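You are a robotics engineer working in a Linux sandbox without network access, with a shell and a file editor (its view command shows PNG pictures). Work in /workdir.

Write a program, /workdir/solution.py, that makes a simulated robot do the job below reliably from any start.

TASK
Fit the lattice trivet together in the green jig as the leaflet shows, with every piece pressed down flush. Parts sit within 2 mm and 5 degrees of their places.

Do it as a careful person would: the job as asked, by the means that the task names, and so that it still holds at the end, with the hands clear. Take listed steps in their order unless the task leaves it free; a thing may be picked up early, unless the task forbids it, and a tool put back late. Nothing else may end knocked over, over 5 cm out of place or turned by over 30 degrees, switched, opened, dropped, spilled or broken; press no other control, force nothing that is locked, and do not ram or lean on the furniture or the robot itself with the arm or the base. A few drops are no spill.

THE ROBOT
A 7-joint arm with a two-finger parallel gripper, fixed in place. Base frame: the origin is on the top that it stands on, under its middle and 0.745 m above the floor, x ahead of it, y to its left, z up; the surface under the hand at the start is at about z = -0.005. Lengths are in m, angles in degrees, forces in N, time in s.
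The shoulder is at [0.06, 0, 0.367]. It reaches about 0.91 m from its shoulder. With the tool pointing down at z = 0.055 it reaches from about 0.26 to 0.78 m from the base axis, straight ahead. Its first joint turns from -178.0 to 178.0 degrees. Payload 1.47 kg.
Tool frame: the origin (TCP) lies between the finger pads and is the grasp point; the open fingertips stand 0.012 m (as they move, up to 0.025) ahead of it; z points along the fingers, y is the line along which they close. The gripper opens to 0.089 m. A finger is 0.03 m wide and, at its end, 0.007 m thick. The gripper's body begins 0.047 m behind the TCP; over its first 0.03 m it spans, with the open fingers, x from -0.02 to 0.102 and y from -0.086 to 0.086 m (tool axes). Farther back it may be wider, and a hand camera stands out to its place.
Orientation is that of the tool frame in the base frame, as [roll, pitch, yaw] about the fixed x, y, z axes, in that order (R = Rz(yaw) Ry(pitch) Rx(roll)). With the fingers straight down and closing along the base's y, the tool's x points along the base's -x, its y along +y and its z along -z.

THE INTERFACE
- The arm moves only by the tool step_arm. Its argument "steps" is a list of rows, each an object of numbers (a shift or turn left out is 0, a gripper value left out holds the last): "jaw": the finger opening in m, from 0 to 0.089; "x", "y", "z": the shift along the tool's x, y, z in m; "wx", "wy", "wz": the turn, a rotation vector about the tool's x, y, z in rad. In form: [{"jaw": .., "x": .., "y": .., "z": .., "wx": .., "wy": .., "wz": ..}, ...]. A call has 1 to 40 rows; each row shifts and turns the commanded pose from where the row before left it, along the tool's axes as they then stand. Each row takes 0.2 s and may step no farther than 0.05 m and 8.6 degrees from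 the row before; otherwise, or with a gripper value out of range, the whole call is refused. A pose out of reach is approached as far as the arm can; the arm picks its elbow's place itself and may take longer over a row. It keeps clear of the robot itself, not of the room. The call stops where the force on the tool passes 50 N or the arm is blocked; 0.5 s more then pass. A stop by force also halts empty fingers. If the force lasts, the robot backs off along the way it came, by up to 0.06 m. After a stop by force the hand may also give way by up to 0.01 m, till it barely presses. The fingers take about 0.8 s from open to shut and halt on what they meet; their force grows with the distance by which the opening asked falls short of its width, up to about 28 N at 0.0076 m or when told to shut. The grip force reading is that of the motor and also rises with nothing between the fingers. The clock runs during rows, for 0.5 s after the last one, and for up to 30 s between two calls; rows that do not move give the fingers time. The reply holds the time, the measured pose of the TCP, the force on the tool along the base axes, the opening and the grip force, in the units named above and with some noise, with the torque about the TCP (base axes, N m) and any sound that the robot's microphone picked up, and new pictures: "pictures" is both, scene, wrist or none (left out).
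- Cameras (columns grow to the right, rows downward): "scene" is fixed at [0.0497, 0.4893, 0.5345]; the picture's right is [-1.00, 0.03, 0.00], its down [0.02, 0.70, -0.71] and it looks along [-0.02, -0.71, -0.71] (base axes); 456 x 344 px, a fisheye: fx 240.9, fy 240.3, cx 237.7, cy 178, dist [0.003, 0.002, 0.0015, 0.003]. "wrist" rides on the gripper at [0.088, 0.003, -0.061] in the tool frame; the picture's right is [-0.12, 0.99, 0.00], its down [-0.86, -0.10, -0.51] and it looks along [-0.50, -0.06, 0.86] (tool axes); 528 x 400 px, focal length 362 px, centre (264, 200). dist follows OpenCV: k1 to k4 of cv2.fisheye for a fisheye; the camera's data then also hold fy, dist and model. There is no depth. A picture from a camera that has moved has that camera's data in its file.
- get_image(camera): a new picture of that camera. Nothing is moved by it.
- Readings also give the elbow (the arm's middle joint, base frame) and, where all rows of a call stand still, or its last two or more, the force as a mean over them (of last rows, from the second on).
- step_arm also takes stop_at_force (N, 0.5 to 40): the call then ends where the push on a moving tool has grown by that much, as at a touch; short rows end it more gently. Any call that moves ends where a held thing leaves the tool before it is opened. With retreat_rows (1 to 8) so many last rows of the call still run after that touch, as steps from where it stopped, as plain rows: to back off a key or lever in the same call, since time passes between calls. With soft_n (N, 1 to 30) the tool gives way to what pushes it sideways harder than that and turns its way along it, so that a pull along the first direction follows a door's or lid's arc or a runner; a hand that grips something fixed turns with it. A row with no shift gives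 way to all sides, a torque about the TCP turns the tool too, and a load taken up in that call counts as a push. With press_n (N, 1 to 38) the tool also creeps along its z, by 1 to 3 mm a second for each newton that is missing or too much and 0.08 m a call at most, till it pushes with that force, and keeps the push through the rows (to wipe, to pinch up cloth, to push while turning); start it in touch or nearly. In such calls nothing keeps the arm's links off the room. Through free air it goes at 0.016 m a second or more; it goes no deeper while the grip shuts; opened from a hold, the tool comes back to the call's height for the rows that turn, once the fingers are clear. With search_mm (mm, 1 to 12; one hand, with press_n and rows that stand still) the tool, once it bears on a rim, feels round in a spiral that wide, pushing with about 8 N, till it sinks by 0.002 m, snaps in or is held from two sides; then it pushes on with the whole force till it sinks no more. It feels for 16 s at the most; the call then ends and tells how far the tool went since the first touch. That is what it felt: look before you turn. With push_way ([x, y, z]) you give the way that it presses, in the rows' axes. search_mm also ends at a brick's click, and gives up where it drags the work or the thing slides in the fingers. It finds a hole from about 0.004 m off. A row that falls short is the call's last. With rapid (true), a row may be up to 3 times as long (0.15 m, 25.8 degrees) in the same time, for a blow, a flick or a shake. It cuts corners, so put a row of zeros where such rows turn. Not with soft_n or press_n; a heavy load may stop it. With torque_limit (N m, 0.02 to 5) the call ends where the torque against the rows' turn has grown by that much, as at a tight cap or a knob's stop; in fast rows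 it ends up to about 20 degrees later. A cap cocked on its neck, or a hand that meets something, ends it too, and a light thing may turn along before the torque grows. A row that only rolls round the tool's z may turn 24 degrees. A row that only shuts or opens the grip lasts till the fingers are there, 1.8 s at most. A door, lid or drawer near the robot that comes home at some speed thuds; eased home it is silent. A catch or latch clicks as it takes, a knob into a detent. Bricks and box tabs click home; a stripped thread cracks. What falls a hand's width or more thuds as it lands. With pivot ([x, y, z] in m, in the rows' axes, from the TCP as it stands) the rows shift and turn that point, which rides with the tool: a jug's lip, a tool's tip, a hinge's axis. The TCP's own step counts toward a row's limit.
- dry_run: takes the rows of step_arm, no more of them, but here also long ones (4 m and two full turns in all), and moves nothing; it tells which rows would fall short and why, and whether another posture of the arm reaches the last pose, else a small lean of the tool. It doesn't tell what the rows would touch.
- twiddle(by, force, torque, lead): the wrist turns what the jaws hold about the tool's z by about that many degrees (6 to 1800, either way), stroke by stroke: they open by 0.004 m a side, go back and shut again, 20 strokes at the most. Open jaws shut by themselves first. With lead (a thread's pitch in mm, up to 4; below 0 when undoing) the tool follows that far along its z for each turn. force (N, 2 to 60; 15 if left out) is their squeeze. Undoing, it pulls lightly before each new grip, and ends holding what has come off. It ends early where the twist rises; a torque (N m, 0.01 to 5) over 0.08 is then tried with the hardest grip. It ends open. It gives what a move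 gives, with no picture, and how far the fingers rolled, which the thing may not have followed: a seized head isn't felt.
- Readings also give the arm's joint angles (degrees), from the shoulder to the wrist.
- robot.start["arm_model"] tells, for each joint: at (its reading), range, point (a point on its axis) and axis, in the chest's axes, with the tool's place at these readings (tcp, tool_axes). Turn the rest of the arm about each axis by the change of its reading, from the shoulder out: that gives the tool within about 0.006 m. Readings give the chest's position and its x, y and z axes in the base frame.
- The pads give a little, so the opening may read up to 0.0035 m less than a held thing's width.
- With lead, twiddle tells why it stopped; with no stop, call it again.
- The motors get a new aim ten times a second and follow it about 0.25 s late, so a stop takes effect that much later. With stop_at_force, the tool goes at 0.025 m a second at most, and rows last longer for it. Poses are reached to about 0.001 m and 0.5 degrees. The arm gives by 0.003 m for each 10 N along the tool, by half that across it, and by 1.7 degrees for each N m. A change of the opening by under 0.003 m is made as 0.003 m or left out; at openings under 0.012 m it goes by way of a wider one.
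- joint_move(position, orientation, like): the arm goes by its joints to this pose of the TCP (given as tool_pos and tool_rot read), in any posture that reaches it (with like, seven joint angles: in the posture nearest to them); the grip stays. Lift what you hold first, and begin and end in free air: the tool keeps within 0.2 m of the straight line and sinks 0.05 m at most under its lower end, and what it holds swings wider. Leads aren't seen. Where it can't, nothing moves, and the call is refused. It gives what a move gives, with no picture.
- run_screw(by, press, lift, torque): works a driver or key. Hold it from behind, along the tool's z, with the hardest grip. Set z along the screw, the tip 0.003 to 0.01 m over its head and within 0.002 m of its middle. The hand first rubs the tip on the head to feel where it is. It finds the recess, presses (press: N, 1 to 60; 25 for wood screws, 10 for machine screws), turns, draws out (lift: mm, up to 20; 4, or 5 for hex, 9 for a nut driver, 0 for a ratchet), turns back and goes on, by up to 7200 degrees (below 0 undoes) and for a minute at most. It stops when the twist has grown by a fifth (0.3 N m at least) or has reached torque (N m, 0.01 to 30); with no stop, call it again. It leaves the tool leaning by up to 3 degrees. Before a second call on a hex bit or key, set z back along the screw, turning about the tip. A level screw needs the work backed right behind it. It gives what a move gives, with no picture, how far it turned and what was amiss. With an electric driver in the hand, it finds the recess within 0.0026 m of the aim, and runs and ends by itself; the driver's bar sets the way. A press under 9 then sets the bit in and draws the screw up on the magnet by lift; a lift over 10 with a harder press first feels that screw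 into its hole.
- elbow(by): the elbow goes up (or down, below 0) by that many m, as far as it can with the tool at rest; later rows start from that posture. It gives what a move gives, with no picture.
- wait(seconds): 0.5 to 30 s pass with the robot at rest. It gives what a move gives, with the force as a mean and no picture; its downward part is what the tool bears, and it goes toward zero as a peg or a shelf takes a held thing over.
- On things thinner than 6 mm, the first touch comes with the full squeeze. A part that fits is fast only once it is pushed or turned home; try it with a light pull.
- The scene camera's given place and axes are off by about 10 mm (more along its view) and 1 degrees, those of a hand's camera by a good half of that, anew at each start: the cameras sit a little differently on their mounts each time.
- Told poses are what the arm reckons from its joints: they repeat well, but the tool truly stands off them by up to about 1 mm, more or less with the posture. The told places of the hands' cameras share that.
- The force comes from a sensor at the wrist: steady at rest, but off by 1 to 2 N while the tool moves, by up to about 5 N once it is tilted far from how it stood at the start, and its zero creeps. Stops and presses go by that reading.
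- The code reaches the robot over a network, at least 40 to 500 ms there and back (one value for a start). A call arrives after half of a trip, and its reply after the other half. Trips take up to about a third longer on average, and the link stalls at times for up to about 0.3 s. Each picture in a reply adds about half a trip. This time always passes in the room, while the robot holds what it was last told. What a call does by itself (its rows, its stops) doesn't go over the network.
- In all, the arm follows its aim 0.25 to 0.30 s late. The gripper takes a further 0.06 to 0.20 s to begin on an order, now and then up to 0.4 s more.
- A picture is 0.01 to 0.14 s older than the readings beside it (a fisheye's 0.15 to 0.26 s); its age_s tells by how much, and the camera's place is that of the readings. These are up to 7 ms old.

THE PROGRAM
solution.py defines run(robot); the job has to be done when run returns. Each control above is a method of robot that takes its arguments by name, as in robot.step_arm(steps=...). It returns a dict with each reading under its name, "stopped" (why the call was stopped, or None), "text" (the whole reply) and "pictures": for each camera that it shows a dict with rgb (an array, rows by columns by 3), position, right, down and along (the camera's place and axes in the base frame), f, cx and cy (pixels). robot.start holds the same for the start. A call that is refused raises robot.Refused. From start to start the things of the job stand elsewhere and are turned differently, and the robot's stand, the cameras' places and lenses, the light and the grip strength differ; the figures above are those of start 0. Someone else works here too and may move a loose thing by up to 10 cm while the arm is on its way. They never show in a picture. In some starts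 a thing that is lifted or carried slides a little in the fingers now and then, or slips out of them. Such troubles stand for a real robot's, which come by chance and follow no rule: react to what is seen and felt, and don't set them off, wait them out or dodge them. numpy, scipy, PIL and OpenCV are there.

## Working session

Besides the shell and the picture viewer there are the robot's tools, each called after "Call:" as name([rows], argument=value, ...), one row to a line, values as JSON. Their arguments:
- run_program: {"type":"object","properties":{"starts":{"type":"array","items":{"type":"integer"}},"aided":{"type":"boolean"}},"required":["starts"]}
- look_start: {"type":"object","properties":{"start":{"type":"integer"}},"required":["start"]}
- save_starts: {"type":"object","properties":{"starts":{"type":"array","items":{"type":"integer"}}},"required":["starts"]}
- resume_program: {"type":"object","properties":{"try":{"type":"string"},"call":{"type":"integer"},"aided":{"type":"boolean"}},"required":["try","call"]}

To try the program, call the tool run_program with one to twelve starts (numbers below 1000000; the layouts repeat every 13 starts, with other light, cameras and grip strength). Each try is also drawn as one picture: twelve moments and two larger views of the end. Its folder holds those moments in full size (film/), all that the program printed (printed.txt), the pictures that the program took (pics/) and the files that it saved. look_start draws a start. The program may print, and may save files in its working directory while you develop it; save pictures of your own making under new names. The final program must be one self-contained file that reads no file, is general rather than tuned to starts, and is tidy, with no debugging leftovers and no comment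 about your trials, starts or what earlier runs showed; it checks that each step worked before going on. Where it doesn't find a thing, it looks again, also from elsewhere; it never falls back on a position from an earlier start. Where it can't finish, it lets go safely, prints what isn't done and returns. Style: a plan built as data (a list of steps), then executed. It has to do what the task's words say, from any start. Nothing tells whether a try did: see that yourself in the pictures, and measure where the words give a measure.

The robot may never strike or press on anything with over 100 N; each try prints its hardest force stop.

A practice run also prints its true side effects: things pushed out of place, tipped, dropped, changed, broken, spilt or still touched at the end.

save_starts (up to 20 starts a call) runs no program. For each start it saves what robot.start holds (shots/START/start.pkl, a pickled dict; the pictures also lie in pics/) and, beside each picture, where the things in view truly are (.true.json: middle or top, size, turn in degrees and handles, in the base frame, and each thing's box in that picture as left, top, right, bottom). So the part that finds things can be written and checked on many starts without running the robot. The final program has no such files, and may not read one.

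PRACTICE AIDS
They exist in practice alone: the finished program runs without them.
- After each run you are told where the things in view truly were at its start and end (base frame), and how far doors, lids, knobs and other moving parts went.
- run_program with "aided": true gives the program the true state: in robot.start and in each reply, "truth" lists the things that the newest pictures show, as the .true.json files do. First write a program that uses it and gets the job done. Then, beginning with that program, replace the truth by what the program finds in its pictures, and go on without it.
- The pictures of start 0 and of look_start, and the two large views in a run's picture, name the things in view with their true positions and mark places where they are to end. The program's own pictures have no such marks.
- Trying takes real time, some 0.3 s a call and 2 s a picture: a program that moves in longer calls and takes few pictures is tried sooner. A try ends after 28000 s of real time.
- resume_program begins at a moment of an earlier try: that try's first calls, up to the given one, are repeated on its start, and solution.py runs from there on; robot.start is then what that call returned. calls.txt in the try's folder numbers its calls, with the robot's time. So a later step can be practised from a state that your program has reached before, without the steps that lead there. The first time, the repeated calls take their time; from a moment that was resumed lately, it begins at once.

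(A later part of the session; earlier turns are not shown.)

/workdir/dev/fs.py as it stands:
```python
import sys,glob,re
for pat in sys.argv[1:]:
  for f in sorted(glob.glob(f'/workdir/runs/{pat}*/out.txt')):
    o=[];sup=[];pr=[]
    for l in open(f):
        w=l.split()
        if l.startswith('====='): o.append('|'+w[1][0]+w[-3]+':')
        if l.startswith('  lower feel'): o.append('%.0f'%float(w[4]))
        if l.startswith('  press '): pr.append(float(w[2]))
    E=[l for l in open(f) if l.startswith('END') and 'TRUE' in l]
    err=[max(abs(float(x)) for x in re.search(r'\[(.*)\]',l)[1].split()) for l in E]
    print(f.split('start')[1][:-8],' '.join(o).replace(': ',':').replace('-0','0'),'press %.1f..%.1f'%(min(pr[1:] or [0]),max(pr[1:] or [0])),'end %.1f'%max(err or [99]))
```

Call:
run_program(starts=[224,227,229,230,231,232], aided=true)

```text
start 224: the program ran to its end; ended at 1802 s after 1280 calls; force stops 0; side effects: none; picture: runs/078_start224/film.png
truly, at the start (base frame, m): short trivet strip middle [0.6, -0.118, 0.018], turned 164.0 degrees; long trivet strip middle [0.678, -0.414, 0.018], turned 6.0 degrees; short trivet strip middle [0.588, -0.16, 0.018], turned 164.0 degrees; long trivet strip middle [0.683, -0.458, 0.018], turned 6.0 degrees; short trivet strip middle [0.576, -0.203, 0.018], turned 164.0 degrees; long trivet strip middle [0.688, -0.502, 0.018], turned 6.0 degrees; short strip holder middle [0.588, -0.16, 0.008], turned 164.0 degrees; diagonal holder middle [0.206, -0.351, 0.008], turned 133.0 degrees; leaflet middle [0.334, -0.598, 0.127], turned -178.0 degrees; long strip holder middle [0.683, -0.458, 0.008], turned -174.0 degrees
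truly, at the end (base frame, m): short trivet strip middle [0.459, -0.393, 0.02], turned 89.0 degrees; long trivet strip middle [0.459, -0.393, 0.02], turned -1.0 degrees; short trivet strip middle [0.408, -0.392, 0.02], turned 89.0 degrees; long trivet strip middle [0.458, -0.443, 0.02], turned 179.0 degrees; short trivet strip middle [0.509, -0.394, 0.02], turned 89.0 degrees; long trivet strip middle [0.46, -0.342, 0.02], turned -1.0 degrees; pale diagonal middle [0.484, -0.419, 0.02], turned 44.0 degrees; pale diagonal middle [0.485, -0.368, 0.02], turned -47.0 degrees; pale diagonal middle [0.433, -0.418, 0.02], turned -46.0 degrees; pale diagonal middle [0.434, -0.367, 0.02], turned 43.0 degrees; leaflet middle [0.334, -0.598, 0.127], turned -178.0 degrees; diagonal holder middle [0.206, -0.351, 0.008], turned 133.0 degrees; long strip holder middle [0.684, -0.426, 0.008], turned 176.0 degrees; short strip holder middle [0.588, -0.16, 0.008], turned 164.0 degrees
The trivet is fitted together and pressed flush.

start 227: the program ran to its end; ended at 1643 s after 1240 calls; force stops 0; side effects: none; picture: runs/078_start227/film.png
truly, at the start (base frame, m): short trivet strip middle [0.594, -0.237, 0.012], turned -161.0 degrees; long trivet strip middle [0.656, -0.481, 0.012], turned -9.0 degrees; short trivet strip middle [0.609, -0.282, 0.012], turned -161.0 degrees; long trivet strip middle [0.648, -0.528, 0.012], turned -9.0 degrees; short trivet strip middle [0.625, -0.327, 0.012], turned -161.0 degrees; long trivet strip middle [0.64, -0.575, 0.012], turned -9.0 degrees; pale diagonal middle [0.188, -0.278, 0.012], turned 171.0 degrees; leaflet middle [0.234, -0.571, 0.118], turned 172.0 degrees; diagonal holder middle [0.179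, -0.349, 0.0], turned 172.0 degrees; short strip holder middle [0.609, -0.282, 0.0], turned -161.0 degrees; long strip holder middle [0.648, -0.528, 0.0], turned 171.0 degrees
truly, at the end (base frame, m): 
The trivet is fitted together and pressed flush.

start 229: the program ran to its end; ended at 2642 s after 1764 calls; force stops 0; side effects: none; picture: runs/078_start229/film.png
truly, at the start (base frame, m): short trivet strip middle [0.731, -0.035, 0.014], turned 171.0 degrees; long trivet strip middle [0.776, -0.272, 0.014], turned -11.0 degrees; short trivet strip middle [0.715, -0.078, 0.014], turned 171.0 degrees; long trivet strip middle [0.767, -0.315, 0.014], turned -11.0 degrees; short trivet strip middle [0.709, -0.121, 0.014], turned 171.0 degrees; long trivet strip middle [0.758, -0.358, 0.014], turned -11.0 degrees; pale diagonal middle [0.277, -0.113, 0.014], turned -14.0 degrees; pale diagonal middle [0.266, -0.156, 0.014], turned -14.0 degrees; pale diagonal middle [0.256, -0.199, 0.014], turned -14.0 degrees; diagonal holder middle [0.261, -0.177, 0.004], turned 166.0 degrees; short strip holder middle [0.715, -0.078, 0.004], turned 171.0 degrees
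truly, at the end (base frame, m): short trivet strip middle [0.57, -0.303, 0.016], turned 96.0 degrees; long trivet strip middle [0.519, -0.309, 0.016], turned -173.0 degrees; short trivet strip middle [0.519, -0.309, 0.016], turned 96.0 degrees; long trivet strip middle [0.525, -0.36, 0.016], turned 7.0 degrees; short trivet strip middle [0.468, -0.315, 0.016], turned 96.0 degrees; long trivet strip middle [0.514, -0.258, 0.016], turned 7.0 degrees; pale diagonal middle [0.547, -0.331, 0.016], turned 51.0 degrees; pale diagonal middle [0.542, -0.28, 0.016], turned -39.0 degrees; pale diagonal middle [0.497, -0.337, 0.016], turned -38.0 degrees; pale diagonal middle [0.491, -0.287, 0.016], turned -128.0 degrees; leaflet middle [0.455, -0.529, 0.122], turned -173.0 degrees; diagonal holder middle [0.261, -0.178, 0.004], turned 166.0 degrees; long strip holder middle [0.764, -0.311, 0.004], turned 178.0 degrees; short strip holder middle [0.717, -0.077, 0.004], turned 171.0 degrees
short strip 1: the arm stopped: stopped in row 5: the held thing left the tool; the commanded pose is now the measured one
long strip 1: the arm stopped: stopped in row 8: the held thing left the tool; the commanded pose is now the measured one
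long strip 1: the fingers didn't get hold of the piece
long strip 1: the fingers didn't get hold of the piece
long strip 1: the arm stopped: stopped in row 5: the held thing left the tool; the commanded pose is now the measured one
diagonal 4: the fingers found no hold where the piece lay
diagonal 4: the arm stopped: stopped in row 10: the held thing left the tool; the commanded pose is now the measured one
The trivet is fitted together and pressed flush.

start 230: the program ran to its end; ended at 2235 s after 1402 calls; force stops 1, the hardest at 50 N; side effects: none; picture: runs/078_start230/film.png
truly, at the start (base frame, m): short trivet strip middle [0.694, -0.119, 0.014], turned 168.0 degrees; long trivet strip middle [0.699, -0.373, 0.014], turned -9.0 degrees; short trivet strip middle [0.685, -0.161, 0.014], turned 168.0 degrees; long trivet strip middle [0.692, -0.415, 0.014], turned -9.0 degrees; short trivet strip middle [0.67, -0.202, 0.014], turned 168.0 degrees; long trivet strip middle [0.685, -0.458, 0.014], turned -9.0 degrees; pale diagonal middle [0.247, -0.228, 0.014], turned -38.0 degrees; pale diagonal middle [0.221, -0.262, 0.014], turned -38.0 degrees; pale diagonal middle [0.195, -0.296, 0.014], turned -38.0 degrees; pale diagonal middle [0.168, -0.329, 0.014], turned 141.0 degrees; short strip holder middle [0.685, -0.161, 0.004], turned 168.0 degrees
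truly, at the end (base frame, m): short trivet strip middle [0.457, -0.372, 0.016], turned 90.0 degrees; long trivet strip middle [0.457, -0.372, 0.016], turned 0.0 degrees; short trivet strip middle [0.507, -0.372, 0.016], turned 90.0 degrees; long trivet strip middle [0.458, -0.421, 0.016], turned 0.0 degrees; short trivet strip middle [0.408, -0.372, 0.016], turned 90.0 degrees; long trivet strip middle [0.457, -0.322, 0.016], turned 0.0 degrees; pale diagonal middle [0.482, -0.397, 0.016], turned 45.0 degrees; pale diagonal middle [0.482, -0.347, 0.016], turned -45.0 degrees; pale diagonal middle [0.433, -0.397, 0.016], turned -44.0 degrees; pale diagonal middle [0.433, -0.348, 0.016], turned -135.0 degrees; leaflet middle [0.35, -0.591, 0.123], turned 180.0 degrees; long strip holder middle [0.692, -0.415, 0.004], turned 171.0 degrees; diagonal holder middle [0.208, -0.279, 0.004], turned 142.0 degrees; short strip holder middle [0.685, -0.161, 0.004], turned 168.0 degrees
long strip 2: the arm stopped: stopped in row 5: the held thing left the tool; the commanded pose is now the measured one
diagonal 2: the piece isn't seen standing the right way up
diagonal 2: the piece isn't seen standing the right way up
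diagonal 4: the piece isn't seen standing the right way up
The trivet is fitted together and pressed flush.

start 231: the program ran to its end; ended at 2155 s after 1598 calls; force stops 0; side effects: none; picture: runs/078_start231/film.png
truly, at the start (base frame, m): short trivet strip middle [0.612, -0.088, 0.016], turned -150.0 degrees; long trivet strip middle [0.764, -0.341, 0.016], turned -6.0 degrees; short trivet strip middle [0.635, -0.129, 0.016], turned -150.0 degrees; long trivet strip middle [0.759, -0.387, 0.016], turned -6.0 degrees; short trivet strip middle [0.658, -0.169, 0.016], turned -150.0 degrees; long trivet strip middle [0.755, -0.433, 0.016], turned -6.0 degrees; pale diagonal middle [0.317, -0.115, 0.016], turned -4.0 degrees; pale diagonal middle [0.314, -0.161, 0.016], turned -3.0 degrees; pale diagonal middle [0.31, -0.207, 0.016], turned -4.0 degrees; pale diagonal middle [0.307, -0.253, 0.016], turned -4.0 degrees; short strip holder middle [0.635, -0.129, 0.005], turned -150.0 degrees; diagonal holder middle [0.312, -0.184, 0.005], turned 176.0 degrees
truly, at the end (base frame, m): short trivet strip middle [0.44, -0.349, 0.018], turned 92.0 degrees; long trivet strip middle [0.494, -0.347, 0.018], turned -178.0 degrees; short trivet strip middle [0.494, -0.347, 0.018], turned -88.0 degrees; long trivet strip middle [0.496, -0.4, 0.018], turned 2.0 degrees; short trivet strip middle [0.547, -0.345, 0.018], turned 92.0 degrees; long trivet strip middle [0.492, -0.294, 0.018], turned 2.0 degrees; pale diagonal middle [0.522, -0.373, 0.018], turned 47.0 degrees; pale diagonal middle [0.52, -0.319, 0.018], turned -43.0 degrees; pale diagonal middle [0.468, -0.375, 0.018], turned -43.0 degrees; pale diagonal middle [0.466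, -0.322, 0.018], turned 46.0 degrees; leaflet middle [0.386, -0.545, 0.12], turned 176.0 degrees; diagonal holder middle [0.312, -0.183, 0.005], turned 177.0 degrees; long strip holder middle [0.761, -0.356, 0.005], turned 168.0 degrees; short strip holder middle [0.635, -0.129, 0.005], turned -150.0 degrees
long strip 1: the piece isn't seen standing the right way up
long strip 1: the piece didn't go into its place
long strip 2: its top is +8.3 mm off flush
diagonal 2: its top is -3.2 mm off flush
The trivet is fitted together and pressed flush.

start 232: the program ran to its end; ended at 1938 s after 1487 calls; force stops 0; side effects: none; picture: runs/078_start232/film.png
truly, at the start (base frame, m): short trivet strip middle [0.69, -0.039, 0.015], turned 161.0 degrees; long trivet strip middle [0.732, -0.312, 0.015], turned 20.0 degrees; short trivet strip middle [0.675, -0.083, 0.015], turned 161.0 degrees; long trivet strip middle [0.748, -0.355, 0.015], turned 20.0 degrees; short trivet strip middle [0.653, -0.123, 0.015], turned 162.0 degrees; long trivet strip middle [0.764, -0.398, 0.015], turned 20.0 degrees; pale diagonal middle [0.263, -0.281, 0.015], turned 7.0 degrees; pale diagonal middle [0.269, -0.326, 0.015], turned 7.0 degrees; pale diagonal middle [0.275, -0.372, 0.015], turned 7.0 degrees; pale diagonal middle [0.281, -0.417, 0.015], turned 7.0 degrees; short strip holder middle [0.675, -0.083, 0.004], turned 161.0 degrees; long strip holder middle [0.748, -0.355, 0.004], turned -160.0 degrees
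truly, at the end (base frame, m): short trivet strip middle [0.552, -0.316, 0.017], turned 96.0 degrees; long trivet strip middle [0.499, -0.322, 0.017], turned -173.0 degrees; short trivet strip middle [0.499, -0.322, 0.017], turned -84.0 degrees; long trivet strip middle [0.505, -0.374, 0.017], turned -173.0 degrees; short trivet strip middle [0.446, -0.328, 0.017], turned 96.0 degrees; long trivet strip middle [0.493, -0.269, 0.017], turned 7.0 degrees; pale diagonal middle [0.528, -0.345, 0.017], turned 51.0 degrees; pale diagonal middle [0.523, -0.292, 0.017], turned -39.0 degrees; pale diagonal middle [0.475, -0.351, 0.017], turned -38.0 degrees; pale diagonal middle [0.47, -0.298, 0.017], turned 51.0 degrees; leaflet middle [0.469, -0.549, 0.123], turned -173.0 degrees; diagonal holder middle [0.272, -0.35, 0.004], turned -173.0 degrees; long strip holder middle [0.743, -0.329, 0.004], turned -171.0 degrees; short strip holder middle [0.676, -0.082, 0.004], turned 161.0 degrees
The trivet is fitted together and pressed flush.
```

```bash
cd /workdir && cat dev/mk.sh && sh dev/mk.sh && wc -l solution.py && python3 dev/fs.py 078 | tail -40
```

```text
cd /workdir; cat dev/p1_geometry.py dev/p2_vision.py dev/p3_arm.py dev/p4_job.py $@ > solution.py; python3 -c "import ast;ast.parse(open('solution.py').read())"
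1088 solution.py
224 |s1:0 |s2:2 |s3:0 |l1:0 |l2:0 |l3:0 |d1:1 |d2:0 |d3:1 |d4:0 press -0.6..-0.2 end 1.0
227 |s1:0 |s2:0 |s3:0 |l1:0 |l2:0 |l3:0 |d1:0 |d2:0 |d3:0 |d4:0 press -0.3..0.2 end 99.0
229 |s1:0 |s2:0 |s3:0 |l1:0 |l2:0 |l3:0 |d1:0 |d2:0 |d3:3 |d4:0 press -0.2..0.2 end 1.0
230 |s1:0 |s2:0 |s3:0 |l1:0 |l2:|l3:0 |d1:2 |d2:2 |d3:1 |d4:1 press -0.3..-0.0 end 1.4
231 |s1:2 |s2:-1 |s3:0 |l1:9 18 8 9 9 9 9 8 8 8 8 8 9 8 8 8 8 0 |l2:|l3:1 |d1:0 |d2:1 |d3:0 |d4:0 press -3.2..8.7 end 1.3
232 |s1:0 |s2:2 |s3:2 |l1:8 18 0 |l2:0 |l3:0 |d1:18 19 19 18 18 18 18 18 19 1 |d2:1 |d3:1 |d4:0 press -0.5..0.0 end 0.8
```

```bash
cd /workdir && sed -n 1,420p solution.py
```

```text
"""Fits the lattice trivet together in the green jig.

The plan lists the ten pieces in the leaflet's order. The jig is measured with the hand camera
and by touch. Each piece is then found in its holder, carried over its seat, felt in, looked at
and pressed flush. A piece that falls is looked for, stood up beside the jig and taken anew.
"""

from contextlib import suppress
from dataclasses import dataclass
from itertools import cycle, product

import cv2
import numpy as np
from numpy.linalg import inv, norm
from scipy.ndimage import gaussian_filter1d
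from scipy.optimize import least_squares
from scipy.spatial.transform import Rotation

MM = 0.001

# The kit at size 1; its true size is measured on the jig.
PITCH = 52 * MM                          # between neighbouring strips
THICK, HEIGHT = 6 * MM, 18 * MM          # section of every piece
LENGTH = {"short": 140 * MM, "long": 176 * MM, "diagonal": 64.6 * MM}
SLOT = 3.4 * MM                          # half the width of a slot in the jig
NOTCH = 4.2 * MM                         # half the mouth of a notch
BEVEL = 0.8 * MM                         # round the top of a diagonal
INNER = (88.4 * MM, 70.4 * MM)           # half sizes of the jig's pale frame ...
OUTER = (98.4 * MM, 80.4 * MM)
PLATE = (114 * MM, 96 * MM)              # ... and of its green plate
PLATE_TOP = 12 * MM                      # over the table
SHOULDER = 4.5 * MM                      # foot of the blocks' chamfer, over the plate
HOLDER_FLOOR = 10 * MM                   # floor of a holder's slot, over the table

# The robot.
SHOULDER_AT = np.array([0.06, 0.0, 0.367])
WRIST = (76 * MM, 247 * MM)              # the wrist centre, beside and behind the TCP ...
SPAN = (0.24, 0.64)                      # ... and how near to and far from the shoulder it may be
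GIVE = 0.55 * MM                         # how far the tool lags its aim for each newton
SNAP = 70 * MM                           # most force, in N, times the way that the tool could jump
TIP = 24.5 * MM                          # nearly shut fingertips, ahead of the TCP
FINGER = 15 * MM                         # half the width of a finger
WIDE_OPEN = 88 * MM
DOWN = np.diag([1.0, -1.0, -1.0, 1.0])   # fingers down, hand camera toward +x


# ---------------------------------------------------------------- geometry

def frame(x=0.0, y=0.0, z=0.0, roll=0.0, pitch=0.0, yaw=0.0):
    """A 4 x 4 pose from a place and angles in degrees."""
    pose = np.eye(4)
    pose[:3, :3] = Rotation.from_euler("xyz", [roll, pitch, yaw], degrees=True).as_matrix()
    pose[:3, 3] = x, y, z
    return pose


def angles(pose):
    return Rotation.from_matrix(pose[:3, :3]).as_euler("xyz", degrees=True)


def apply(pose, points):
    return np.asarray(points) @ pose[:3, :3].T + pose[:3, 3]


def scaled(size):
    return np.diag([size, size, size, 1.0])


def wrap(angle, period=360.0):
    return (angle + period / 2) % period - period / 2


def heading(pose):
    return np.degrees(np.arctan2(pose[1, 0], pose[0, 0]))


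def bearing(pose):
    """The direction from the arm's first axis to a pose."""
    x, y, _ = pose[:3, 3] - SHOULDER_AT
    return np.degrees(np.arctan2(y, x))


def radius(pose):
    return norm((pose[:3, 3] - SHOULDER_AT)[:2])


def apart(a, b):
    return norm(a[:2, 3] - b[:2, 3])


def outward(pose):
    """The pose, or its half turn, whose x points away from the robot."""
    return pose if abs(wrap(heading(pose) - bearing(pose))) <= 90 else pose @ frame(yaw=180)


def in_reach(tool):
    x, y, z = apply(inv(tool), SHOULDER_AT)
    return SPAN[0] < np.hypot(np.hypot(x, y) - WRIST[0], z + WRIST[1]) < SPAN[1]


def hidden(eye, points, boxes):
    """Which points one of the boxes, each (pose, half sizes), hides from the eye."""
    result = np.zeros(len(points), bool)
    for pose, half in boxes:
        start = apply(inv(pose), eye)
        ray = apply(inv(pose), points) - start + 1e-12
        a, b = (-np.array(half) - start) / ray, (np.array(half) - start) / ray
        enter, leave = np.minimum(a, b).max(1), np.maximum(a, b).min(1)
        result |= (enter < leave) & (enter < 1) & (leave > 0)
    return result


# ---------------------------------------------------------------- pictures

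def told_pose(picture):
    pose = np.eye(4)
    pose[:3] = np.transpose([picture[key] for key in ("right", "down", "along", "position")])
    return pose


class View:
    """A picture of the hand camera, with the camera's and the tool's pose."""

    def __init__(self, picture, width, mount, mount_error):
        self.rgb = picture["rgb"].astype(np.float32)
        self.focal = picture["f"]
        self.middle = np.array([picture["cx"], picture["cy"]]) - 0.5
        self.told = told_pose(picture)
        self.camera = self.told @ mount_error
        self.tool = self.told @ inv(mount)
        self.fingers = [(self.tool @ frame(y=side * (width / 2 + 11 * MM), z=TIP - 38 * MM),
                         (FINGER + 2 * MM, 12.5 * MM, 40 * MM)) for side in (-1, 1)]

    def pixels(self, seen):
        """The pixels of points given in the camera's frame."""
        return self.middle + self.focal * seen[..., :2] / np.maximum(seen[..., 2:], 1e-4)

    def project(self, points):
        return self.pixels(apply(inv(self.camera), points))

    def shows(self, pixels, border=4):
        return ((pixels > border) & (pixels < 2 * self.middle - border)).all(-1)

    def colours(self, pixels):
        """The colours at a two-dimensional array of pixels."""
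        return cv2.remap(self.rgb, pixels.astype(np.float32), None, cv2.INTER_LINEAR,
                         borderMode=cv2.BORDER_REPLICATE)


class Plan:
    """A view redrawn as a map of a level plane round `centre`, in log colours."""

    def __init__(self, view, centre, half, cell):
        steps = np.arange(-half, half, cell)
        x, y = np.meshgrid(steps, steps)
        self.cell = cell
        self.points = np.stack([x, y, 0 * x], -1) + centre[:3, 3]
        pixels = view.project(self.points)
        behind = hidden(view.camera[:3, 3], self.points.reshape(-1, 3), view.fingers)
        self.valid = view.shows(pixels, 0) & ~behind.reshape(x.shape)
        self.log = np.log(cv2.GaussianBlur(view.colours(pixels), (0, 0), 0.7) + 8)

    def stencil(self, half, yaw):
        """The distances along and across a turned template, for each of its cells."""
        steps = np.arange(-int(half / self.cell), int(half / self.cell) + 1) * self.cell
        u, v = np.meshgrid(steps, steps)
        c, s = np.cos(np.radians(yaw)), np.sin(np.radians(yaw))
        return abs(u * c + v * s), abs(v * c - u * s)

    def ridges(self, image, width):
        """How far things narrower than `width` rise over their surroundings."""
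        disc = cv2.getStructuringElement(cv2.MORPH_ELLIPSE, (int(width / self.cell) | 1,) * 2)
        return cv2.morphologyEx(image, cv2.MORPH_TOPHAT, disc)


def spot_jig(view):
    """The best match for the green plate with its pale frame: (score, pose, size)."""
    plan = Plan(view, frame(*view.camera[:2, 3], PLATE_TOP), 0.56, 4 * MM)
    green = plan.log[..., 1] - plan.log[..., 0]
    green[~plan.valid] = np.median(green[plan.valid])
    best = (-1.0, None, None)
    for size, yaw in product((0.88, 0.94, 1.0, 1.06, 1.12), range(0, 180, 5)):
        x, y = plan.stencil(0.17 * size, yaw)
        field_, ring, plate, window = [(x < a * size) & (y < b * size) for a, b in (
            (PITCH + SLOT,) * 2, OUTER, PLATE, np.add(PLATE, 12 * MM))]
        window = window.astype(np.float32) / window.sum()
        pattern = field_ | plate & ~ring
        share = (pattern * window).sum()
        spread = cv2.filter2D(green ** 2, -1, window) - cv2.filter2D(green, -1, window) ** 2
        score = cv2.filter2D(green, -1, (pattern - share) * window)
        score /= np.sqrt((spread + 1e-3) * share * (1 - share))
        at = np.unravel_index(score.argmax(), score.shape)
        if score[at] > best[0]:
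            best = (score[at], frame(*plan.points[at], yaw=yaw) @ frame(z=-SHOULDER), size)
    return best


# Weights of the log colours in which a piece stands out: strips are dark red, diagonals pale.
DARK_RED, PALE = np.float32([7.0, -9.4, 1.4]), np.float32([0.0, 2.0, 0.0])
STANDS_OUT = {"short": DARK_RED, "long": DARK_RED, "diagonal": PALE}


def spot_pieces(view, kind, size, around, half):
    """Rough poses of bars like a `kind` of piece whose tops are level with `around`."""
    sunk = 0 if kind == "diagonal" else HEIGHT / 3
    plan = Plan(view, frame(z=-sunk) @ around, half, 1.5 * MM)
    bars = np.clip(plan.ridges(plan.log @ STANDS_OUT[kind], 28 * MM) - 0.4, 0, 1)
    bars = cv2.GaussianBlur(bars * plan.valid, (0, 0), 0.8)
    end = LENGTH[kind] * size / 2
    yaws, scores = np.arange(0, 180, 2), []
    for yaw in yaws:
        x, y = plan.stencil(end + 22 * MM, yaw)
        body, line = x < end, np.exp(-(y / (3.5 * MM)) ** 2)
        tips = line * (abs(x - end) < 14 * MM)
        parts = ((body * line, 0.6), (body * tips, 0.6), (~body * tips, -0.6),
                 (body & (abs(y - 16 * MM) < 3 * MM), -1.0))
        scores.append(cv2.filter2D(bars, -1, sum(w * part / part.sum() for part, w in parts)))
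    turn, score = np.argmax(scores, 0), np.max(scores, 0)
    found = []
    while len(found) < 10 and score.max() > 0.62:
        at = np.unravel_index(score.argmax(), score.shape)
        pose = frame(*plan.points[at], yaw=yaws[turn[at]]) @ frame(z=sunk)
        found.append((score[at], pose))
        local = abs(apply(inv(pose), plan.points))
        score[(local[..., 0] < end) & (local[..., 1] < 15 * MM)] = 0
    return found


def notched_side(view, kind, size, face):
    """Toward which side, +1 or -1 in y, the notches of a strip open that lies flat near `face`."""
    length, width = round(LENGTH[kind] / MM), round(HEIGHT / MM)
    x, y = np.meshgrid(np.arange(length + 30) - length / 2 - 14.5, np.arange(width + 16) - width / 2 - 7.5)
    points = apply(face @ scaled(size * MM), np.stack([x, y, 0 * x], -1))
    red = np.log(view.colours(view.project(points)) + 8) @ DARK_RED
    x, y = x[4:-4, 11:-11], y[4:-4, 11:-11]
    body = (abs(x) < length / 2) & (abs(y) < width / 2)
    notches = abs(wrap(x * MM, PITCH)) < THICK / 2
    scores = {side: cv2.matchTemplate(red, np.float32(body & ~(notches & (side * y > 0))),
                                      cv2.TM_CCOEFF_NORMED).max() for side in (-1, 1)}
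    side = max(scores, key=scores.get)
    return side if scores[side] > 0.6 else None


def arrivals(before, after, kind, colour, level):
    """A map of the pixels of `after` where something of a piece's colour has come to since `before`."""
    rows, columns = np.indices(after.rgb.shape[:2])
    rays = np.dstack([(np.dstack([columns, rows]) - after.middle) / after.focal, 0 * rows + 1])
    rays, eye = rays @ after.camera[:3, :3].T, after.camera[:3, 3]
    pixels = before.project(eye + rays * (level - eye[2]) / rays[..., 2:])
    old, new = [np.log(cv2.GaussianBlur(rgb, (0, 0), 1.0) + 8) for rgb in (before.colours(pixels), after.rgb)]
    change = np.clip(100 * (new - old) + 128, 0, 255).astype(np.uint8)
    change = norm(change - cv2.medianBlur(change, 61).astype(np.float32), axis=2) / 100
    shade = (new - colour).mean(2)
    tint = norm(new - colour - shade[..., None], axis=2)
    alike = np.exp(-(tint / 0.2) ** 2 - (shade / 0.9) ** 4)
    uncovered = np.clip((old - new) @ STANDS_OUT[kind] / 0.5, 0, 1)
    found = np.float32(np.clip(change / 0.04 - 1, 0, 1) * alike * (1 - uncovered) * before.shows(pixels, 0))
    return cv2.morphologyEx(found, cv2.MORPH_OPEN, np.ones((3, 3)))


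def spot_strays(pairs, kind, colour, size, table):
    """The middle and axis of each piece that lies somewhere new in pairs of views (before, after)."""
    steps, heights = np.arange(-0.3, 0.3, 2 * MM), np.arange(0, 46 * MM, 2 * MM)
    points = np.stack(np.meshgrid(steps, steps, heights), -1) + table[:3, 3]
    room = np.zeros(points.shape[:3])
    for before, after in pairs:
        found = cv2.GaussianBlur(arrivals(before, after, kind, colour, table[2, 3] + HEIGHT), (0, 0), 3.5)
        pixels = np.float32(after.project(points)).reshape(len(steps), -1, 2)
        room += cv2.remap(found, pixels, None, cv2.INTER_LINEAR).reshape(room.shape) / len(pairs)
    best = room.max(2) * (np.hypot(steps, steps[:, None]) < 0.28)
    count, labels = cv2.connectedComponents(np.uint8(best > max(0.15, 0.6 * best.max())))
    for label in sorted(range(1, count), key=lambda label: -best[labels == label].sum()):
        blob = labels == label
        ridge, weights = points[blob, room.argmax(2)[blob]], best[blob] ** 4
        middle = np.average(ridge, 0, weights)
        offsets = (ridge - middle)[:, :2]
        way = np.linalg.eigh(offsets.T * weights @ offsets)[1][:, 1]
        if 0.55 < np.ptp(offsets @ way) / (LENGTH[kind] * size) < 1.5:
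            slope = np.polyfit(offsets @ way, ridge[:, 2], 1, w=np.sqrt(weights))[0]
            yield outward(frame(*middle, 0, *np.degrees([-np.arctan(slope), np.arctan2(way[1], way[0])])))


# ---------------------------------------------------------------- fitting outlines to edges

def outline(edges, z, spacing):
    """Points and outward normals along edges (from, to), mirrored into all four quadrants.

    The solid lies to the left of each edge."""
    points, normals = [], []
    for (a, b), flip in product(np.array(edges, float), product((1, -1), repeat=2)):
        count = max(2, round(norm(b - a) / spacing))
        way = (b - a) / norm(b - a)
        for share in np.arange(1, count + 1) / (count + 1):
            points.append([*(a + share * (b - a)) * flip, z])
            normals.append([way[1] * flip[0], -way[0] * flip[1], 0.0])
    return np.array(points), np.array(normals)


def jig_outline():
    """Where the jig's pale wood borders on its green plate."""
    edges, near, far = [], PITCH - SLOT, PITCH + SLOT
    for order in (1, -1):
        (a, b), (c, d) = INNER[::order], OUTER[::order]
        side = [((c, 0), (c, d)), ((far, near), (far, SLOT)), ((far, b), (far, far)),
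                ((far, SLOT), (a, SLOT)), ((a, near), (far, near)), ((a, far), (a, near))]
        edges += [(p[::order], q[::order])[::order] for p, q in side]
    return outline(edges, SHOULDER, 3.5 * MM)


def piece_outline(kind, notched):
    """The rim of a piece's top face; a piece's frame lies in the middle of that face."""
    end, side = LENGTH[kind] / 2, THICK / 2
    if kind == "diagonal":
        tip = [((end - a, a), (end - b, b)) for a, b in ((0, side / 2), (side / 2, side))]
        return outline(tip + [((end - side, side), (0, side))], -BEVEL, 2 * MM)
    spans = [(NOTCH, PITCH - NOTCH), (PITCH + NOTCH, end)] if notched else [(0, end)]
    edges = []
    for a, b in spans:
        edges += [((b, -side / 3), (b, side)), ((b, side), (a, side))]
        edges += [((a, side), (a, -side / 3))] if a else []
    return outline(edges, 0, 3 * MM)


OUTLINE = {"jig": jig_outline(),
           **{kind: piece_outline(kind, kind == "short") for kind in LENGTH},
           **{"held " + kind: piece_outline(kind, False) for kind in LENGTH}}


@dataclass
class Marks:
    """The edge found in a picture near each visible point of an outline."""
    points: np.ndarray
    outward: np.ndarray
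    pixels: np.ndarray
    across: np.ndarray
    found: np.ndarray

    def errors(self, view, seen):
        """The distance in pixels from each point, posed in the camera's frame, to its edge."""
        miss = ((view.pixels(apply(seen, self.points)) - self.pixels) * self.across).sum(1)
        return np.where(self.found, miss, 9.0)


def find_edges(view, kind, seen, reach, boxes):
    """Looks for an outline's edges up to `reach` from where the pose `seen` puts them."""
    points, outward = OUTLINE[kind]
    if kind.startswith("held"):
        # In free air the silhouette is clearest: the foot of every face that shows.
        shown = ((inv(seen)[:3, 3] - points) * outward).sum(1, keepdims=True) > 0
        points = np.where(shown, points * [1, 1, -1] - [0, 0, HEIGHT], points)
    at = view.pixels(apply(seen, points))
    keep = view.shows(at) & ~hidden(view.camera[:3, 3], apply(view.camera @ seen, points),
                                    view.fingers + list(boxes))
    if kind == "jig":
        # Only where the foot of the chamfer is itself the border to the green.
        ray = points - inv(seen)[:3, 3]
        slope = (ray * outward).sum(1) / -ray[:, 2]
        keep &= (slope < 0.9) & (slope > (-0.08 if reach < 2 * MM else -1.0))
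    points, outward, at = points[keep], outward[keep], at[keep]
    if not keep.any():
        return Marks(points, outward, at, at, keep[keep])
    along = view.pixels(apply(seen, points + MM * np.cross(outward, [0, 0, 1]))) - at
    along /= norm(along, axis=1, keepdims=True)
    across = along[:, ::-1] * [1, -1]
    span = ((view.pixels(apply(seen, points + reach * outward)) - at) * across).sum(1, keepdims=True)
    across, span = across * np.sign(span), np.clip(abs(span), 1.5, 40)
    steps = np.arange(-span.max() - 4, span.max() + 4, 0.5)
    line = at[:, None] + steps[:, None] * across[:, None]
    profile = np.mean([view.colours(line + k * along[:, None]) for k in (-1, 0, 1)], 0)
    rise = gaussian_filter1d(profile, 1.4, axis=1, order=1)
    level = gaussian_filter1d(profile, 3, axis=1).mean(2) + 15
    strength = -rise[..., 0] if kind == "jig" else norm(rise, axis=2)
    peaks = (strength >= np.roll(strength, 1, 1)) & (strength > np.roll(strength, -1, 1))
    peaks = strength * (peaks & (abs(steps) < span) & (strength > 0.035 * level))
    # The innermost clear edge is the top's; side faces and shadows lie beyond it.
    clear = {"short": 0.25, "long": 0.25, "diagonal": 0.6}.get(kind, 1.0)
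    best = (peaks >= clear * peaks.max(1, keepdims=True)).argmax(1)
    a, b, c = [strength[np.arange(len(at)), best + k] for k in (-1, 0, 1)]
    shift = steps[best] + 0.25 * (a - c) / np.minimum(a - 2 * b + c, -1e-6)
    return Marks(points, outward, at + shift[:, None] * across, across, peaks.any(1))


@dataclass
class Fit:
    values: np.ndarray      # the fitted numbers
    support: float          # the share of the visible outline that lies on edges
    ends: float             # the same for the edges that run across the thing's length
    count: int              # how many points of the outline were visible


def fit_outlines(sights, poses, spread, reaches, boxes=()):
    """Fits numbers, expected within `spread` of zero, so that outlines lie on edges.

    `sights` lists (view, kind), and poses(numbers) gives the pose of each in its camera's frame."""
    spread = np.array(spread, float)
    x = np.zeros(len(spread))
    for reach in reaches:
        marks = [find_edges(view, kind, seen, reach * MM, boxes)
                 for (view, kind), seen in zip(sights, poses(x * spread))]
        soft = max(0.35, 0.4 * reach)

        def errors(x):
            return np.concatenate([m.errors(view, seen)
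                                   for m, (view, _), seen in zip(marks, sights, poses(x * spread))])

        def cost(x):
            miss = errors(x) / soft
            return np.r_[np.sign(miss) * np.sqrt(np.log1p(miss ** 2)), x]

        x = least_squares(cost, x, max_nfev=12).x
    good = abs(errors(x)) < 1.0
    crosswise = np.concatenate([abs(m.outward[:, 0]) > 0.5 for m in marks])
    return Fit(x * spread, good.sum() / max(len(good), 1),
               good[crosswise].sum() / max(crosswise.sum(), 1), len(good))


def calibrate(views, jig, size, mount_error, height_doubt=10 * MM):
    """Refines the jig's pose and size and the error of the camera's told place, all together."""
    def unpack(v):
        return jig @ frame(*v[:3], yaw=v[3]), size + v[4], mount_error @ frame(*v[5:11])
```

```bash
cd /workdir && sed -n 420,760p solution.py
```

```text
        return jig @ frame(*v[:3], yaw=v[3]), size + v[4], mount_error @ frame(*v[5:11])

    def poses(v):
        pose, grown, error = unpack(v)
        return [inv(view.told @ error @ frame(*slack)) @ pose @ scaled(grown)
                for view, slack in zip(views, v[11:].reshape(-1, 6))]

    spread = [10 * MM, 10 * MM, height_doubt, 3, 0.05] + [6 * MM] * 3 + [0.6] * 3
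    spread += ([0.25 * MM] * 3 + [0.04] * 3) * len(views)
    fit = fit_outlines([(view, "jig") for view in views], poses, spread, (16, 10, 6, 3, 1.9, 1))
    return (*unpack(fit.values), fit.support)


# ---------------------------------------------------------------- the arm

class Setback(Exception):
    """A step didn't work; the message tells what was seen or felt."""


class Arm:
    """Moves the tool between poses of the base frame and keeps the newest readings."""

    def __init__(self, robot):
        self.robot = robot
        self.read(robot.start)
        self.mount = inv(self.pose) @ told_pose(robot.start["pictures"]["wrist"])
        self.mount_error = np.eye(4)

    def read(self, reply, aim=None):
        """Takes in a reply; `aim` is the commanded pose where a push keeps the tool off it."""
        self.pose = frame(*reply["tool_pos"], *reply["tool_rot"])
        self.aim = self.pose if aim is None or reply["stopped"] else aim
        self.force = np.array(reply["ft_force"], float)
        self.torque = np.array(reply["torque"], float)
        self.width, self.squeeze = reply["width"], reply["grip_force"]
        self.stopped = reply["stopped"]

    def view(self):
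        """A picture, taken once the tool stands still."""
        for _ in range(8):
            before = self.pose
            self.read(self.robot.step_arm(steps=[{}]))
            if norm(apply(self.pose - before, 0.2 * np.eye(3)), axis=1).max() < 0.8 * MM:
                break
        picture = self.robot.get_image(camera="wrist")["pictures"]["wrist"]
        return View(picture, self.width, self.mount, self.mount_error)

    def jaws(self, opening):
        self.read(self.robot.step_arm(steps=[{"jaw": float(min(opening, WIDE_OPEN))}]), self.aim)

    def rows(self, goals, stride):
        """Rows for step_arm that lead through the goals on straight lines."""
        rows, pose = [], self.aim
        for goal in goals:
            way = goal[:3, 3] - pose[:3, 3]
            turn = Rotation.from_matrix(pose[:3, :3].T @ goal[:3, :3]).as_rotvec()
            count = int(max(norm(way) / stride, norm(turn) / min(0.14, 6 * stride))) + 1
            for done in range(count):
                axes = pose[:3, :3] @ Rotation.from_rotvec(turn * done / count).as_matrix()
                numbers = np.r_[axes.T @ way, turn] / count
                rows.append(dict(zip(("x", "y", "z", "wx", "wy", "wz"), numbers.tolist())))
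            pose = goal
        return rows

    def move(self, *goals, stride=40 * MM, **options):
        """Goes through the goals and comes to rest; True unless the arm was stopped."""
        rows = self.rows(goals, stride) + [{}] * 3
        for first in range(0, len(rows), 40):
            self.read(self.robot.step_arm(steps=rows[first:first + 40], **options))
            if self.stopped:
                return False
        return True

    def go(self, *goals, **options):
        """A move that has to arrive."""
        if not self.move(*goals, **options):
            raise Setback(f"the arm stopped: {self.stopped}")
        if norm((self.pose - goals[-1])[:3, 3]) > 8 * MM:
            raise Setback("the arm fell short of its goal")

    def travel(self, goal, **options):
        """Goes up, across and down to the goal, keeping the camera off the robot's side."""
        low, high = sorted((self.pose[2, 3], goal[2, 3]))
        level = min(high, low + 50 * MM)
        way = [frame(z=max(0.0, level - pose[2, 3])) @ pose for pose in (self.pose, goal)]
        swing = [wrap(heading(pose) - bearing(pose)) for pose in way]
        if abs(swing[0] - swing[1]) > 100:
            middle = frame(*(way[0] + way[1])[:3, 3] / 2)
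            way.insert(1, middle @ frame(yaw=bearing(middle) + np.mean(swing)) @ DOWN)
        self.go(*way, goal, **options)

    def rise(self, level):
        self.move(frame(z=max(0.0, level - self.pose[2, 3])) @ self.pose)

    def swing_to(self, goal):
        """Goes by the joints to a pose in free air, with the elbow up; True if it got there."""
        way = bearing(goal @ frame(z=-WRIST[1]))
        posture = np.array([way, 20, 0, 110, 0, 50, wrap(way - heading(goal))])
        try:
            self.read(self.robot.joint_move(position=goal[:3, 3].tolist(), orientation=angles(goal).tolist(),
                                            like=posture.tolist()))
        except self.robot.Refused:
            return False
        return not self.stopped

    def look(self, target, distance, swing=0, lean=10, roll=0):
        """A view of the target from a distance; the tool leans otherwise where it has to."""
        self.rise(0.12)
        if self.width < WIDE_OPEN - 3 * MM:
            self.jaws(WIDE_OPEN)
        for more in sorted(range(-40, 60, 5), key=abs):
            tool = frame(yaw=bearing(target) + swing, roll=roll) @ frame(pitch=-lean - more) @ DOWN
            camera = tool @ self.mount @ self.mount_error
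            tool[:3, 3] = target[:3, 3] - apply(camera, [0, -0.1 * distance, distance])
            if in_reach(tool) and self.swing_to(tool):
                return self.view()
        raise Setback("the camera couldn't be brought where it was needed")

    def press(self, goal, force):
        """Creeps toward the goal, giving way sideways, till it pushes with `force`: the height then left.

        High over the goal it pushes less hard, as a jammed thing may give way all at once."""
        for stage in np.linspace(7, force, int(force / 12) + 1):
            gentle = max(7, SNAP / max(self.pose[2, 3] - goal[2, 3], MM))
            self.read(self.robot.step_arm(steps=[{}] * 6, press_n=float(min(stage, gentle)), soft_n=2))
        return self.pose[2, 3] - goal[2, 3]

    def lower(self, goal, force, home=np.inf):
        """Sinks toward the goal and past it till it pushes with `force`: the height then left.

        The aim gives way to sideways forces. Higher than `home` it taps a few times more,
        so that a chamfer can lead it in."""
        free, give, taps = self.force, np.zeros(3), 0
        height = self.aim[2, 3] - goal[2, 3]
        while True:
            push, left = self.force - free, self.pose[2, 3] - goal[2, 3]
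            taps += push[2] > force
            if left < -4 * MM or taps > 3 or push[2] > force and left < home:
                return left
            if push[2] > 1.5 or taps:
                give += np.clip(0.2 * push, -1, 1) * MM
            height += 1.5 * MM if push[2] > force else -1.5 * MM
            aim = frame(give[0], give[1], height) @ goal
            self.read(self.robot.step_arm(steps=self.rows([aim], 5 * MM)), aim)
            if self.stopped or self.pose[2, 3] - aim[2, 3] > 30 * MM:
                raise Setback(f"the arm didn't sink: {self.stopped}")


# ---------------------------------------------------------------- the plan

@dataclass(eq=False)
class Step:
    """One piece: where its top belongs in the jig at size 1, and where along it to press."""
    name: str
    kind: str
    seat: np.ndarray
    presses: tuple = (PITCH / 2, -PITCH / 2)


def make_plan():
    """The leaflet's order: short strips, long strips across them, then a diamond of diagonals."""
    plan = [Step(f"short strip {n}", "short", frame(k * PITCH, 0, HEIGHT, yaw=90))
            for n, k in enumerate((-1, 0, 1), 1)]
    plan += [Step(f"long strip {n}", "long", frame(0, k * PITCH, HEIGHT))
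             for n, k in enumerate((0, -1, 1), 1)]
    plan += [Step(f"diagonal {n}", "diagonal", frame(a * PITCH / 2, b * PITCH / 2, HEIGHT, yaw=-45 * a * b), (0.0,))
             for n, (a, b) in enumerate(product((1, -1), (-1, 1)), 1)]
    return plan


@dataclass
class Handling:
    grips: tuple    # (place along the piece, most lean in degrees), the best first
    depth: float    # of the fingertips under its top
    rim: float      # how far over its seat it meets the rim of its place
    home: float     # how far over its seat it is surely in
    push: float     # the force that feels it in
    hop: float      # how far it is lifted between two tries


HANDLING = {
    "short": Handling(((0.0, 20), (-PITCH / 2, 36)), 9.5 * MM, 6 * MM, 2.8 * MM, 4.5, 8 * MM),
    "long": Handling(((PITCH / 2, 16), (-PITCH / 2, 26), (-1.46 * PITCH, 36)), 10 * MM, HEIGHT, 6 * MM, 7, 4 * MM),
    "diagonal": Handling(((0.0, 24),), 8 * MM, HEIGHT, 9 * MM, 4.5, 8 * MM),
}
# Shifts along and across a piece, in mm, that are tried in turn while it lands on the rim.
FEELS = [(0, 0)] + sorted(product(np.arange(-2, 3) * 1.2, (-1, 0, 1)), key=lambda s: np.hypot(s[0], 1.8 * s[1]))
# The lean and roll of the tool for three views that together tell heights.
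SURVEY = ((36, -22), (36, 22), (0, 0))
# Places along a fallen piece, as shares of its length, and openings in mm that are tried in turn.
PINCHES = ((0, 28), (0, 40), (-0.25, 28), (0.25, 28), (-0.43, 32), (0.43, 32))
BENCH = 42 * MM     # how far from the plate a fallen piece is laid down
ATTEMPTS = 16


# ---------------------------------------------------------------- the job

@dataclass
class Record:
    """How an area looked just before a step's piece was taken from its slot."""
    step: Step
    slot: np.ndarray
    area: np.ndarray
    views: list


class Job:
    def __init__(self, robot):
        self.arm = Arm(robot)
        self.jig, self.size = None, 1.0
        self.done, self.records, self.missed = [], [], []
        self.last_seen, self.colours = {}, {kind: [] for kind in LENGTH}
        self.holder_drawn = False

    # Finding the jig.

    def find_jig(self):
        arm = self.arm
        ahead = bearing(arm.pose)
        for turn in (0, -40, 40, 80, -80, -120, 120):
            with suppress(Setback):
                arm.rise(0.33)
                place = frame(SHOULDER_AT[0], yaw=ahead + turn) @ frame(x=0.58)
                score, jig, _ = spot_jig(arm.look(place, 0.52, lean=36))
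                if score > 0.6 and self.measure_jig(jig):
                    return
        raise Setback("the green jig wasn't found")

    def measure_jig(self, jig):
        """Measures the jig and the camera's mount from several sides; True if the views agree."""
        arm = self.arm
        views = [arm.look(jig, 0.45, lean=20)]
        score, jig, size = spot_jig(views[0])
        if score < 0.6:
            return False
        error = np.eye(4)
        for distance, swing, lean in ((0.27, -25, 15), (0.26, -80, 0), (0.17, 0, 0), (0.22, 90, 0)):
            jig, size, error, _ = calibrate(views, jig, size, error)
            views.append(arm.look(jig, distance, swing, lean))
        jig, size, error, support = calibrate(views, jig, size, error)
        if support < 0.9:
            return False
        jig = frame(z=self.press_on(outward(jig), 7, 12 * MM)) @ jig
        jig, self.size, arm.mount_error, support = calibrate(views, jig, size, error, 0.02 * MM)
        self.jig = jig if apply(inv(jig), SHOULDER_AT)[1] > 0 else jig @ frame(yaw=180)
        return support > 0.9

    def seat(self, step):
        return outward(self.jig @ scaled(self.size) @ step.seat @ scaled(1 / self.size))

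    def box(self, kind, pose):
        """The room that a piece takes, just short of its top."""
        half = np.array([LENGTH[kind] + 2 * MM, THICK + 2 * MM, HEIGHT - 3 * MM]) * self.size / 2
        return pose @ frame(z=-HEIGHT * self.size / 2), half

    # Finding pieces.

    def measure(self, view, kind, pose, spread, reaches=(3, 2, 1), boxes=()):
        """A piece's pose, refined within `spread` (x, y, z in mm, pitch, yaw), and the fit."""
        def moved(v):
            return pose @ frame(*v[:3] * MM, 0, *v[3:])

        fit = fit_outlines([(view, kind)], lambda v: [inv(view.camera) @ moved(v) @ scaled(self.size)],
                           spread, reaches, boxes)
        return moved(fit.values), fit

    def sightings(self, view, kind, around, half):
        """Rough poses of pieces of a kind that stand in a holder."""
        level = self.jig[2, 3] + (HOLDER_FLOOR + HEIGHT - PLATE_TOP) * self.size
        around = frame(*around[:2, 3], level)
        found = spot_pieces(view, kind, self.size, around, half)
        rivals = spot_pieces(view, "long", self.size, around, half) if kind == "short" else []
        return [outward(pose) for score, pose in found if self.beside_jig(pose)
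                and not any(other > score and apart(pose, at) < 30 * MM for other, at in rivals)]

    def beside_jig(self, pose):
        """Whether a place is neither on the jig nor behind it, where the leaflet's drawings are."""
        x, y, _ = apply(inv(self.jig), pose[:3, 3])
        return (abs(x) > PLATE[0] or y > PLATE[1]) and y > -0.2

    def upright(self, view, kind, *guesses):
        """The exact pose of an upright piece that a view shows near one of the guesses, if there is one."""
        fits = [self.measure(view, kind, guess, (3, 2, 0.3, 0, 2), (5, 3, 2, 1)) for guess in guesses]
        pose, fit = max(fits, key=lambda found: found[1].support + found[1].ends)
        if fit.count < 0.45 * len(OUTLINE[kind][0]) or fit.support < 0.62 or fit.ends < 0.35:
            return None
        spine = view.project(apply(pose, np.outer(np.linspace(-0.4, 0.4, 21), [LENGTH[kind], 0, 0])))
        self.colours[kind].extend(view.colours(spine[None])[0, view.shows(spine)])
        return pose

    def standing(self, kind, top):
        """The pose of a piece that stands the right way up at `top` or a little farther along, if one does."""
        view = self.arm.look(top, 0.24)
        piece = self.upright(view, kind, *[outward(top @ frame(along * MM)) for along in range(-42, 43, 6)])
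        if piece is None or kind != "long":
            return piece
        _, notches = self.measure(view, "short", piece, (1, 0, 0, 0, 0))
        return piece if notches.ends < 0.2 else None

    def leads(self, kind):
        """Places worth a close look: where the kind was last seen, then what wider views show."""
        if kind in self.last_seen:
            yield self.last_seen[kind]
        for way in (20, 160, 90, -30, -150):
            place = self.jig @ frame(yaw=way) @ frame(x=0.22)
            with suppress(Setback):
                yield from self.sightings(self.arm.look(place, 0.45, lean=20), kind, place, 0.36)[:3]

    def pieces_near(self, kind, place, swing=0):
        view = self.arm.look(place, 0.26, swing)
        pieces = [self.upright(view, kind, pose) for pose in self.sightings(view, kind, place, 0.22)]
        return [pose for pose in pieces if pose is not None]

    def find(self, kind):
        """The loose pieces of a kind that stand together, the nearest to the robot first."""
        for place, swing in zip(self.leads(kind), cycle((0, 0, -25, 25))):
            with suppress(Setback):
                pieces = self.pieces_near(kind, place, swing)
                if pieces:
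                    self.last_seen[kind] = frame(*np.mean(pieces, 0)[:3, 3])
                    return sorted(pieces, key=radius)
        raise Setback("no such piece was found")

    # Handling a piece.

    def grip(self, piece, grips, depth):
        """The tool's pose, in a piece's frame, for the first of the grips that is in reach."""
        for along, most in grips:
            for lean in sorted(range(-most, most + 1, 2), key=abs):
                tips = FINGER * np.sin(np.radians(abs(lean))) - depth * self.size
                grip = frame(along * self.size, 0, tips, pitch=-lean) @ DOWN @ frame(z=-TIP)
                if in_reach(piece @ grip):
                    return grip
        raise Setback("the piece is out of reach")

    def holding(self, width=THICK):
        return abs(self.arm.width - width * self.size) < 3 * MM and self.arm.squeeze > 5

    def hover(self, kind, piece, grip):
        """A piece's pose as seen from over its grip; from higher up if its ends don't show at first."""
        for height in (50 * MM, 80 * MM, 120 * MM):
```

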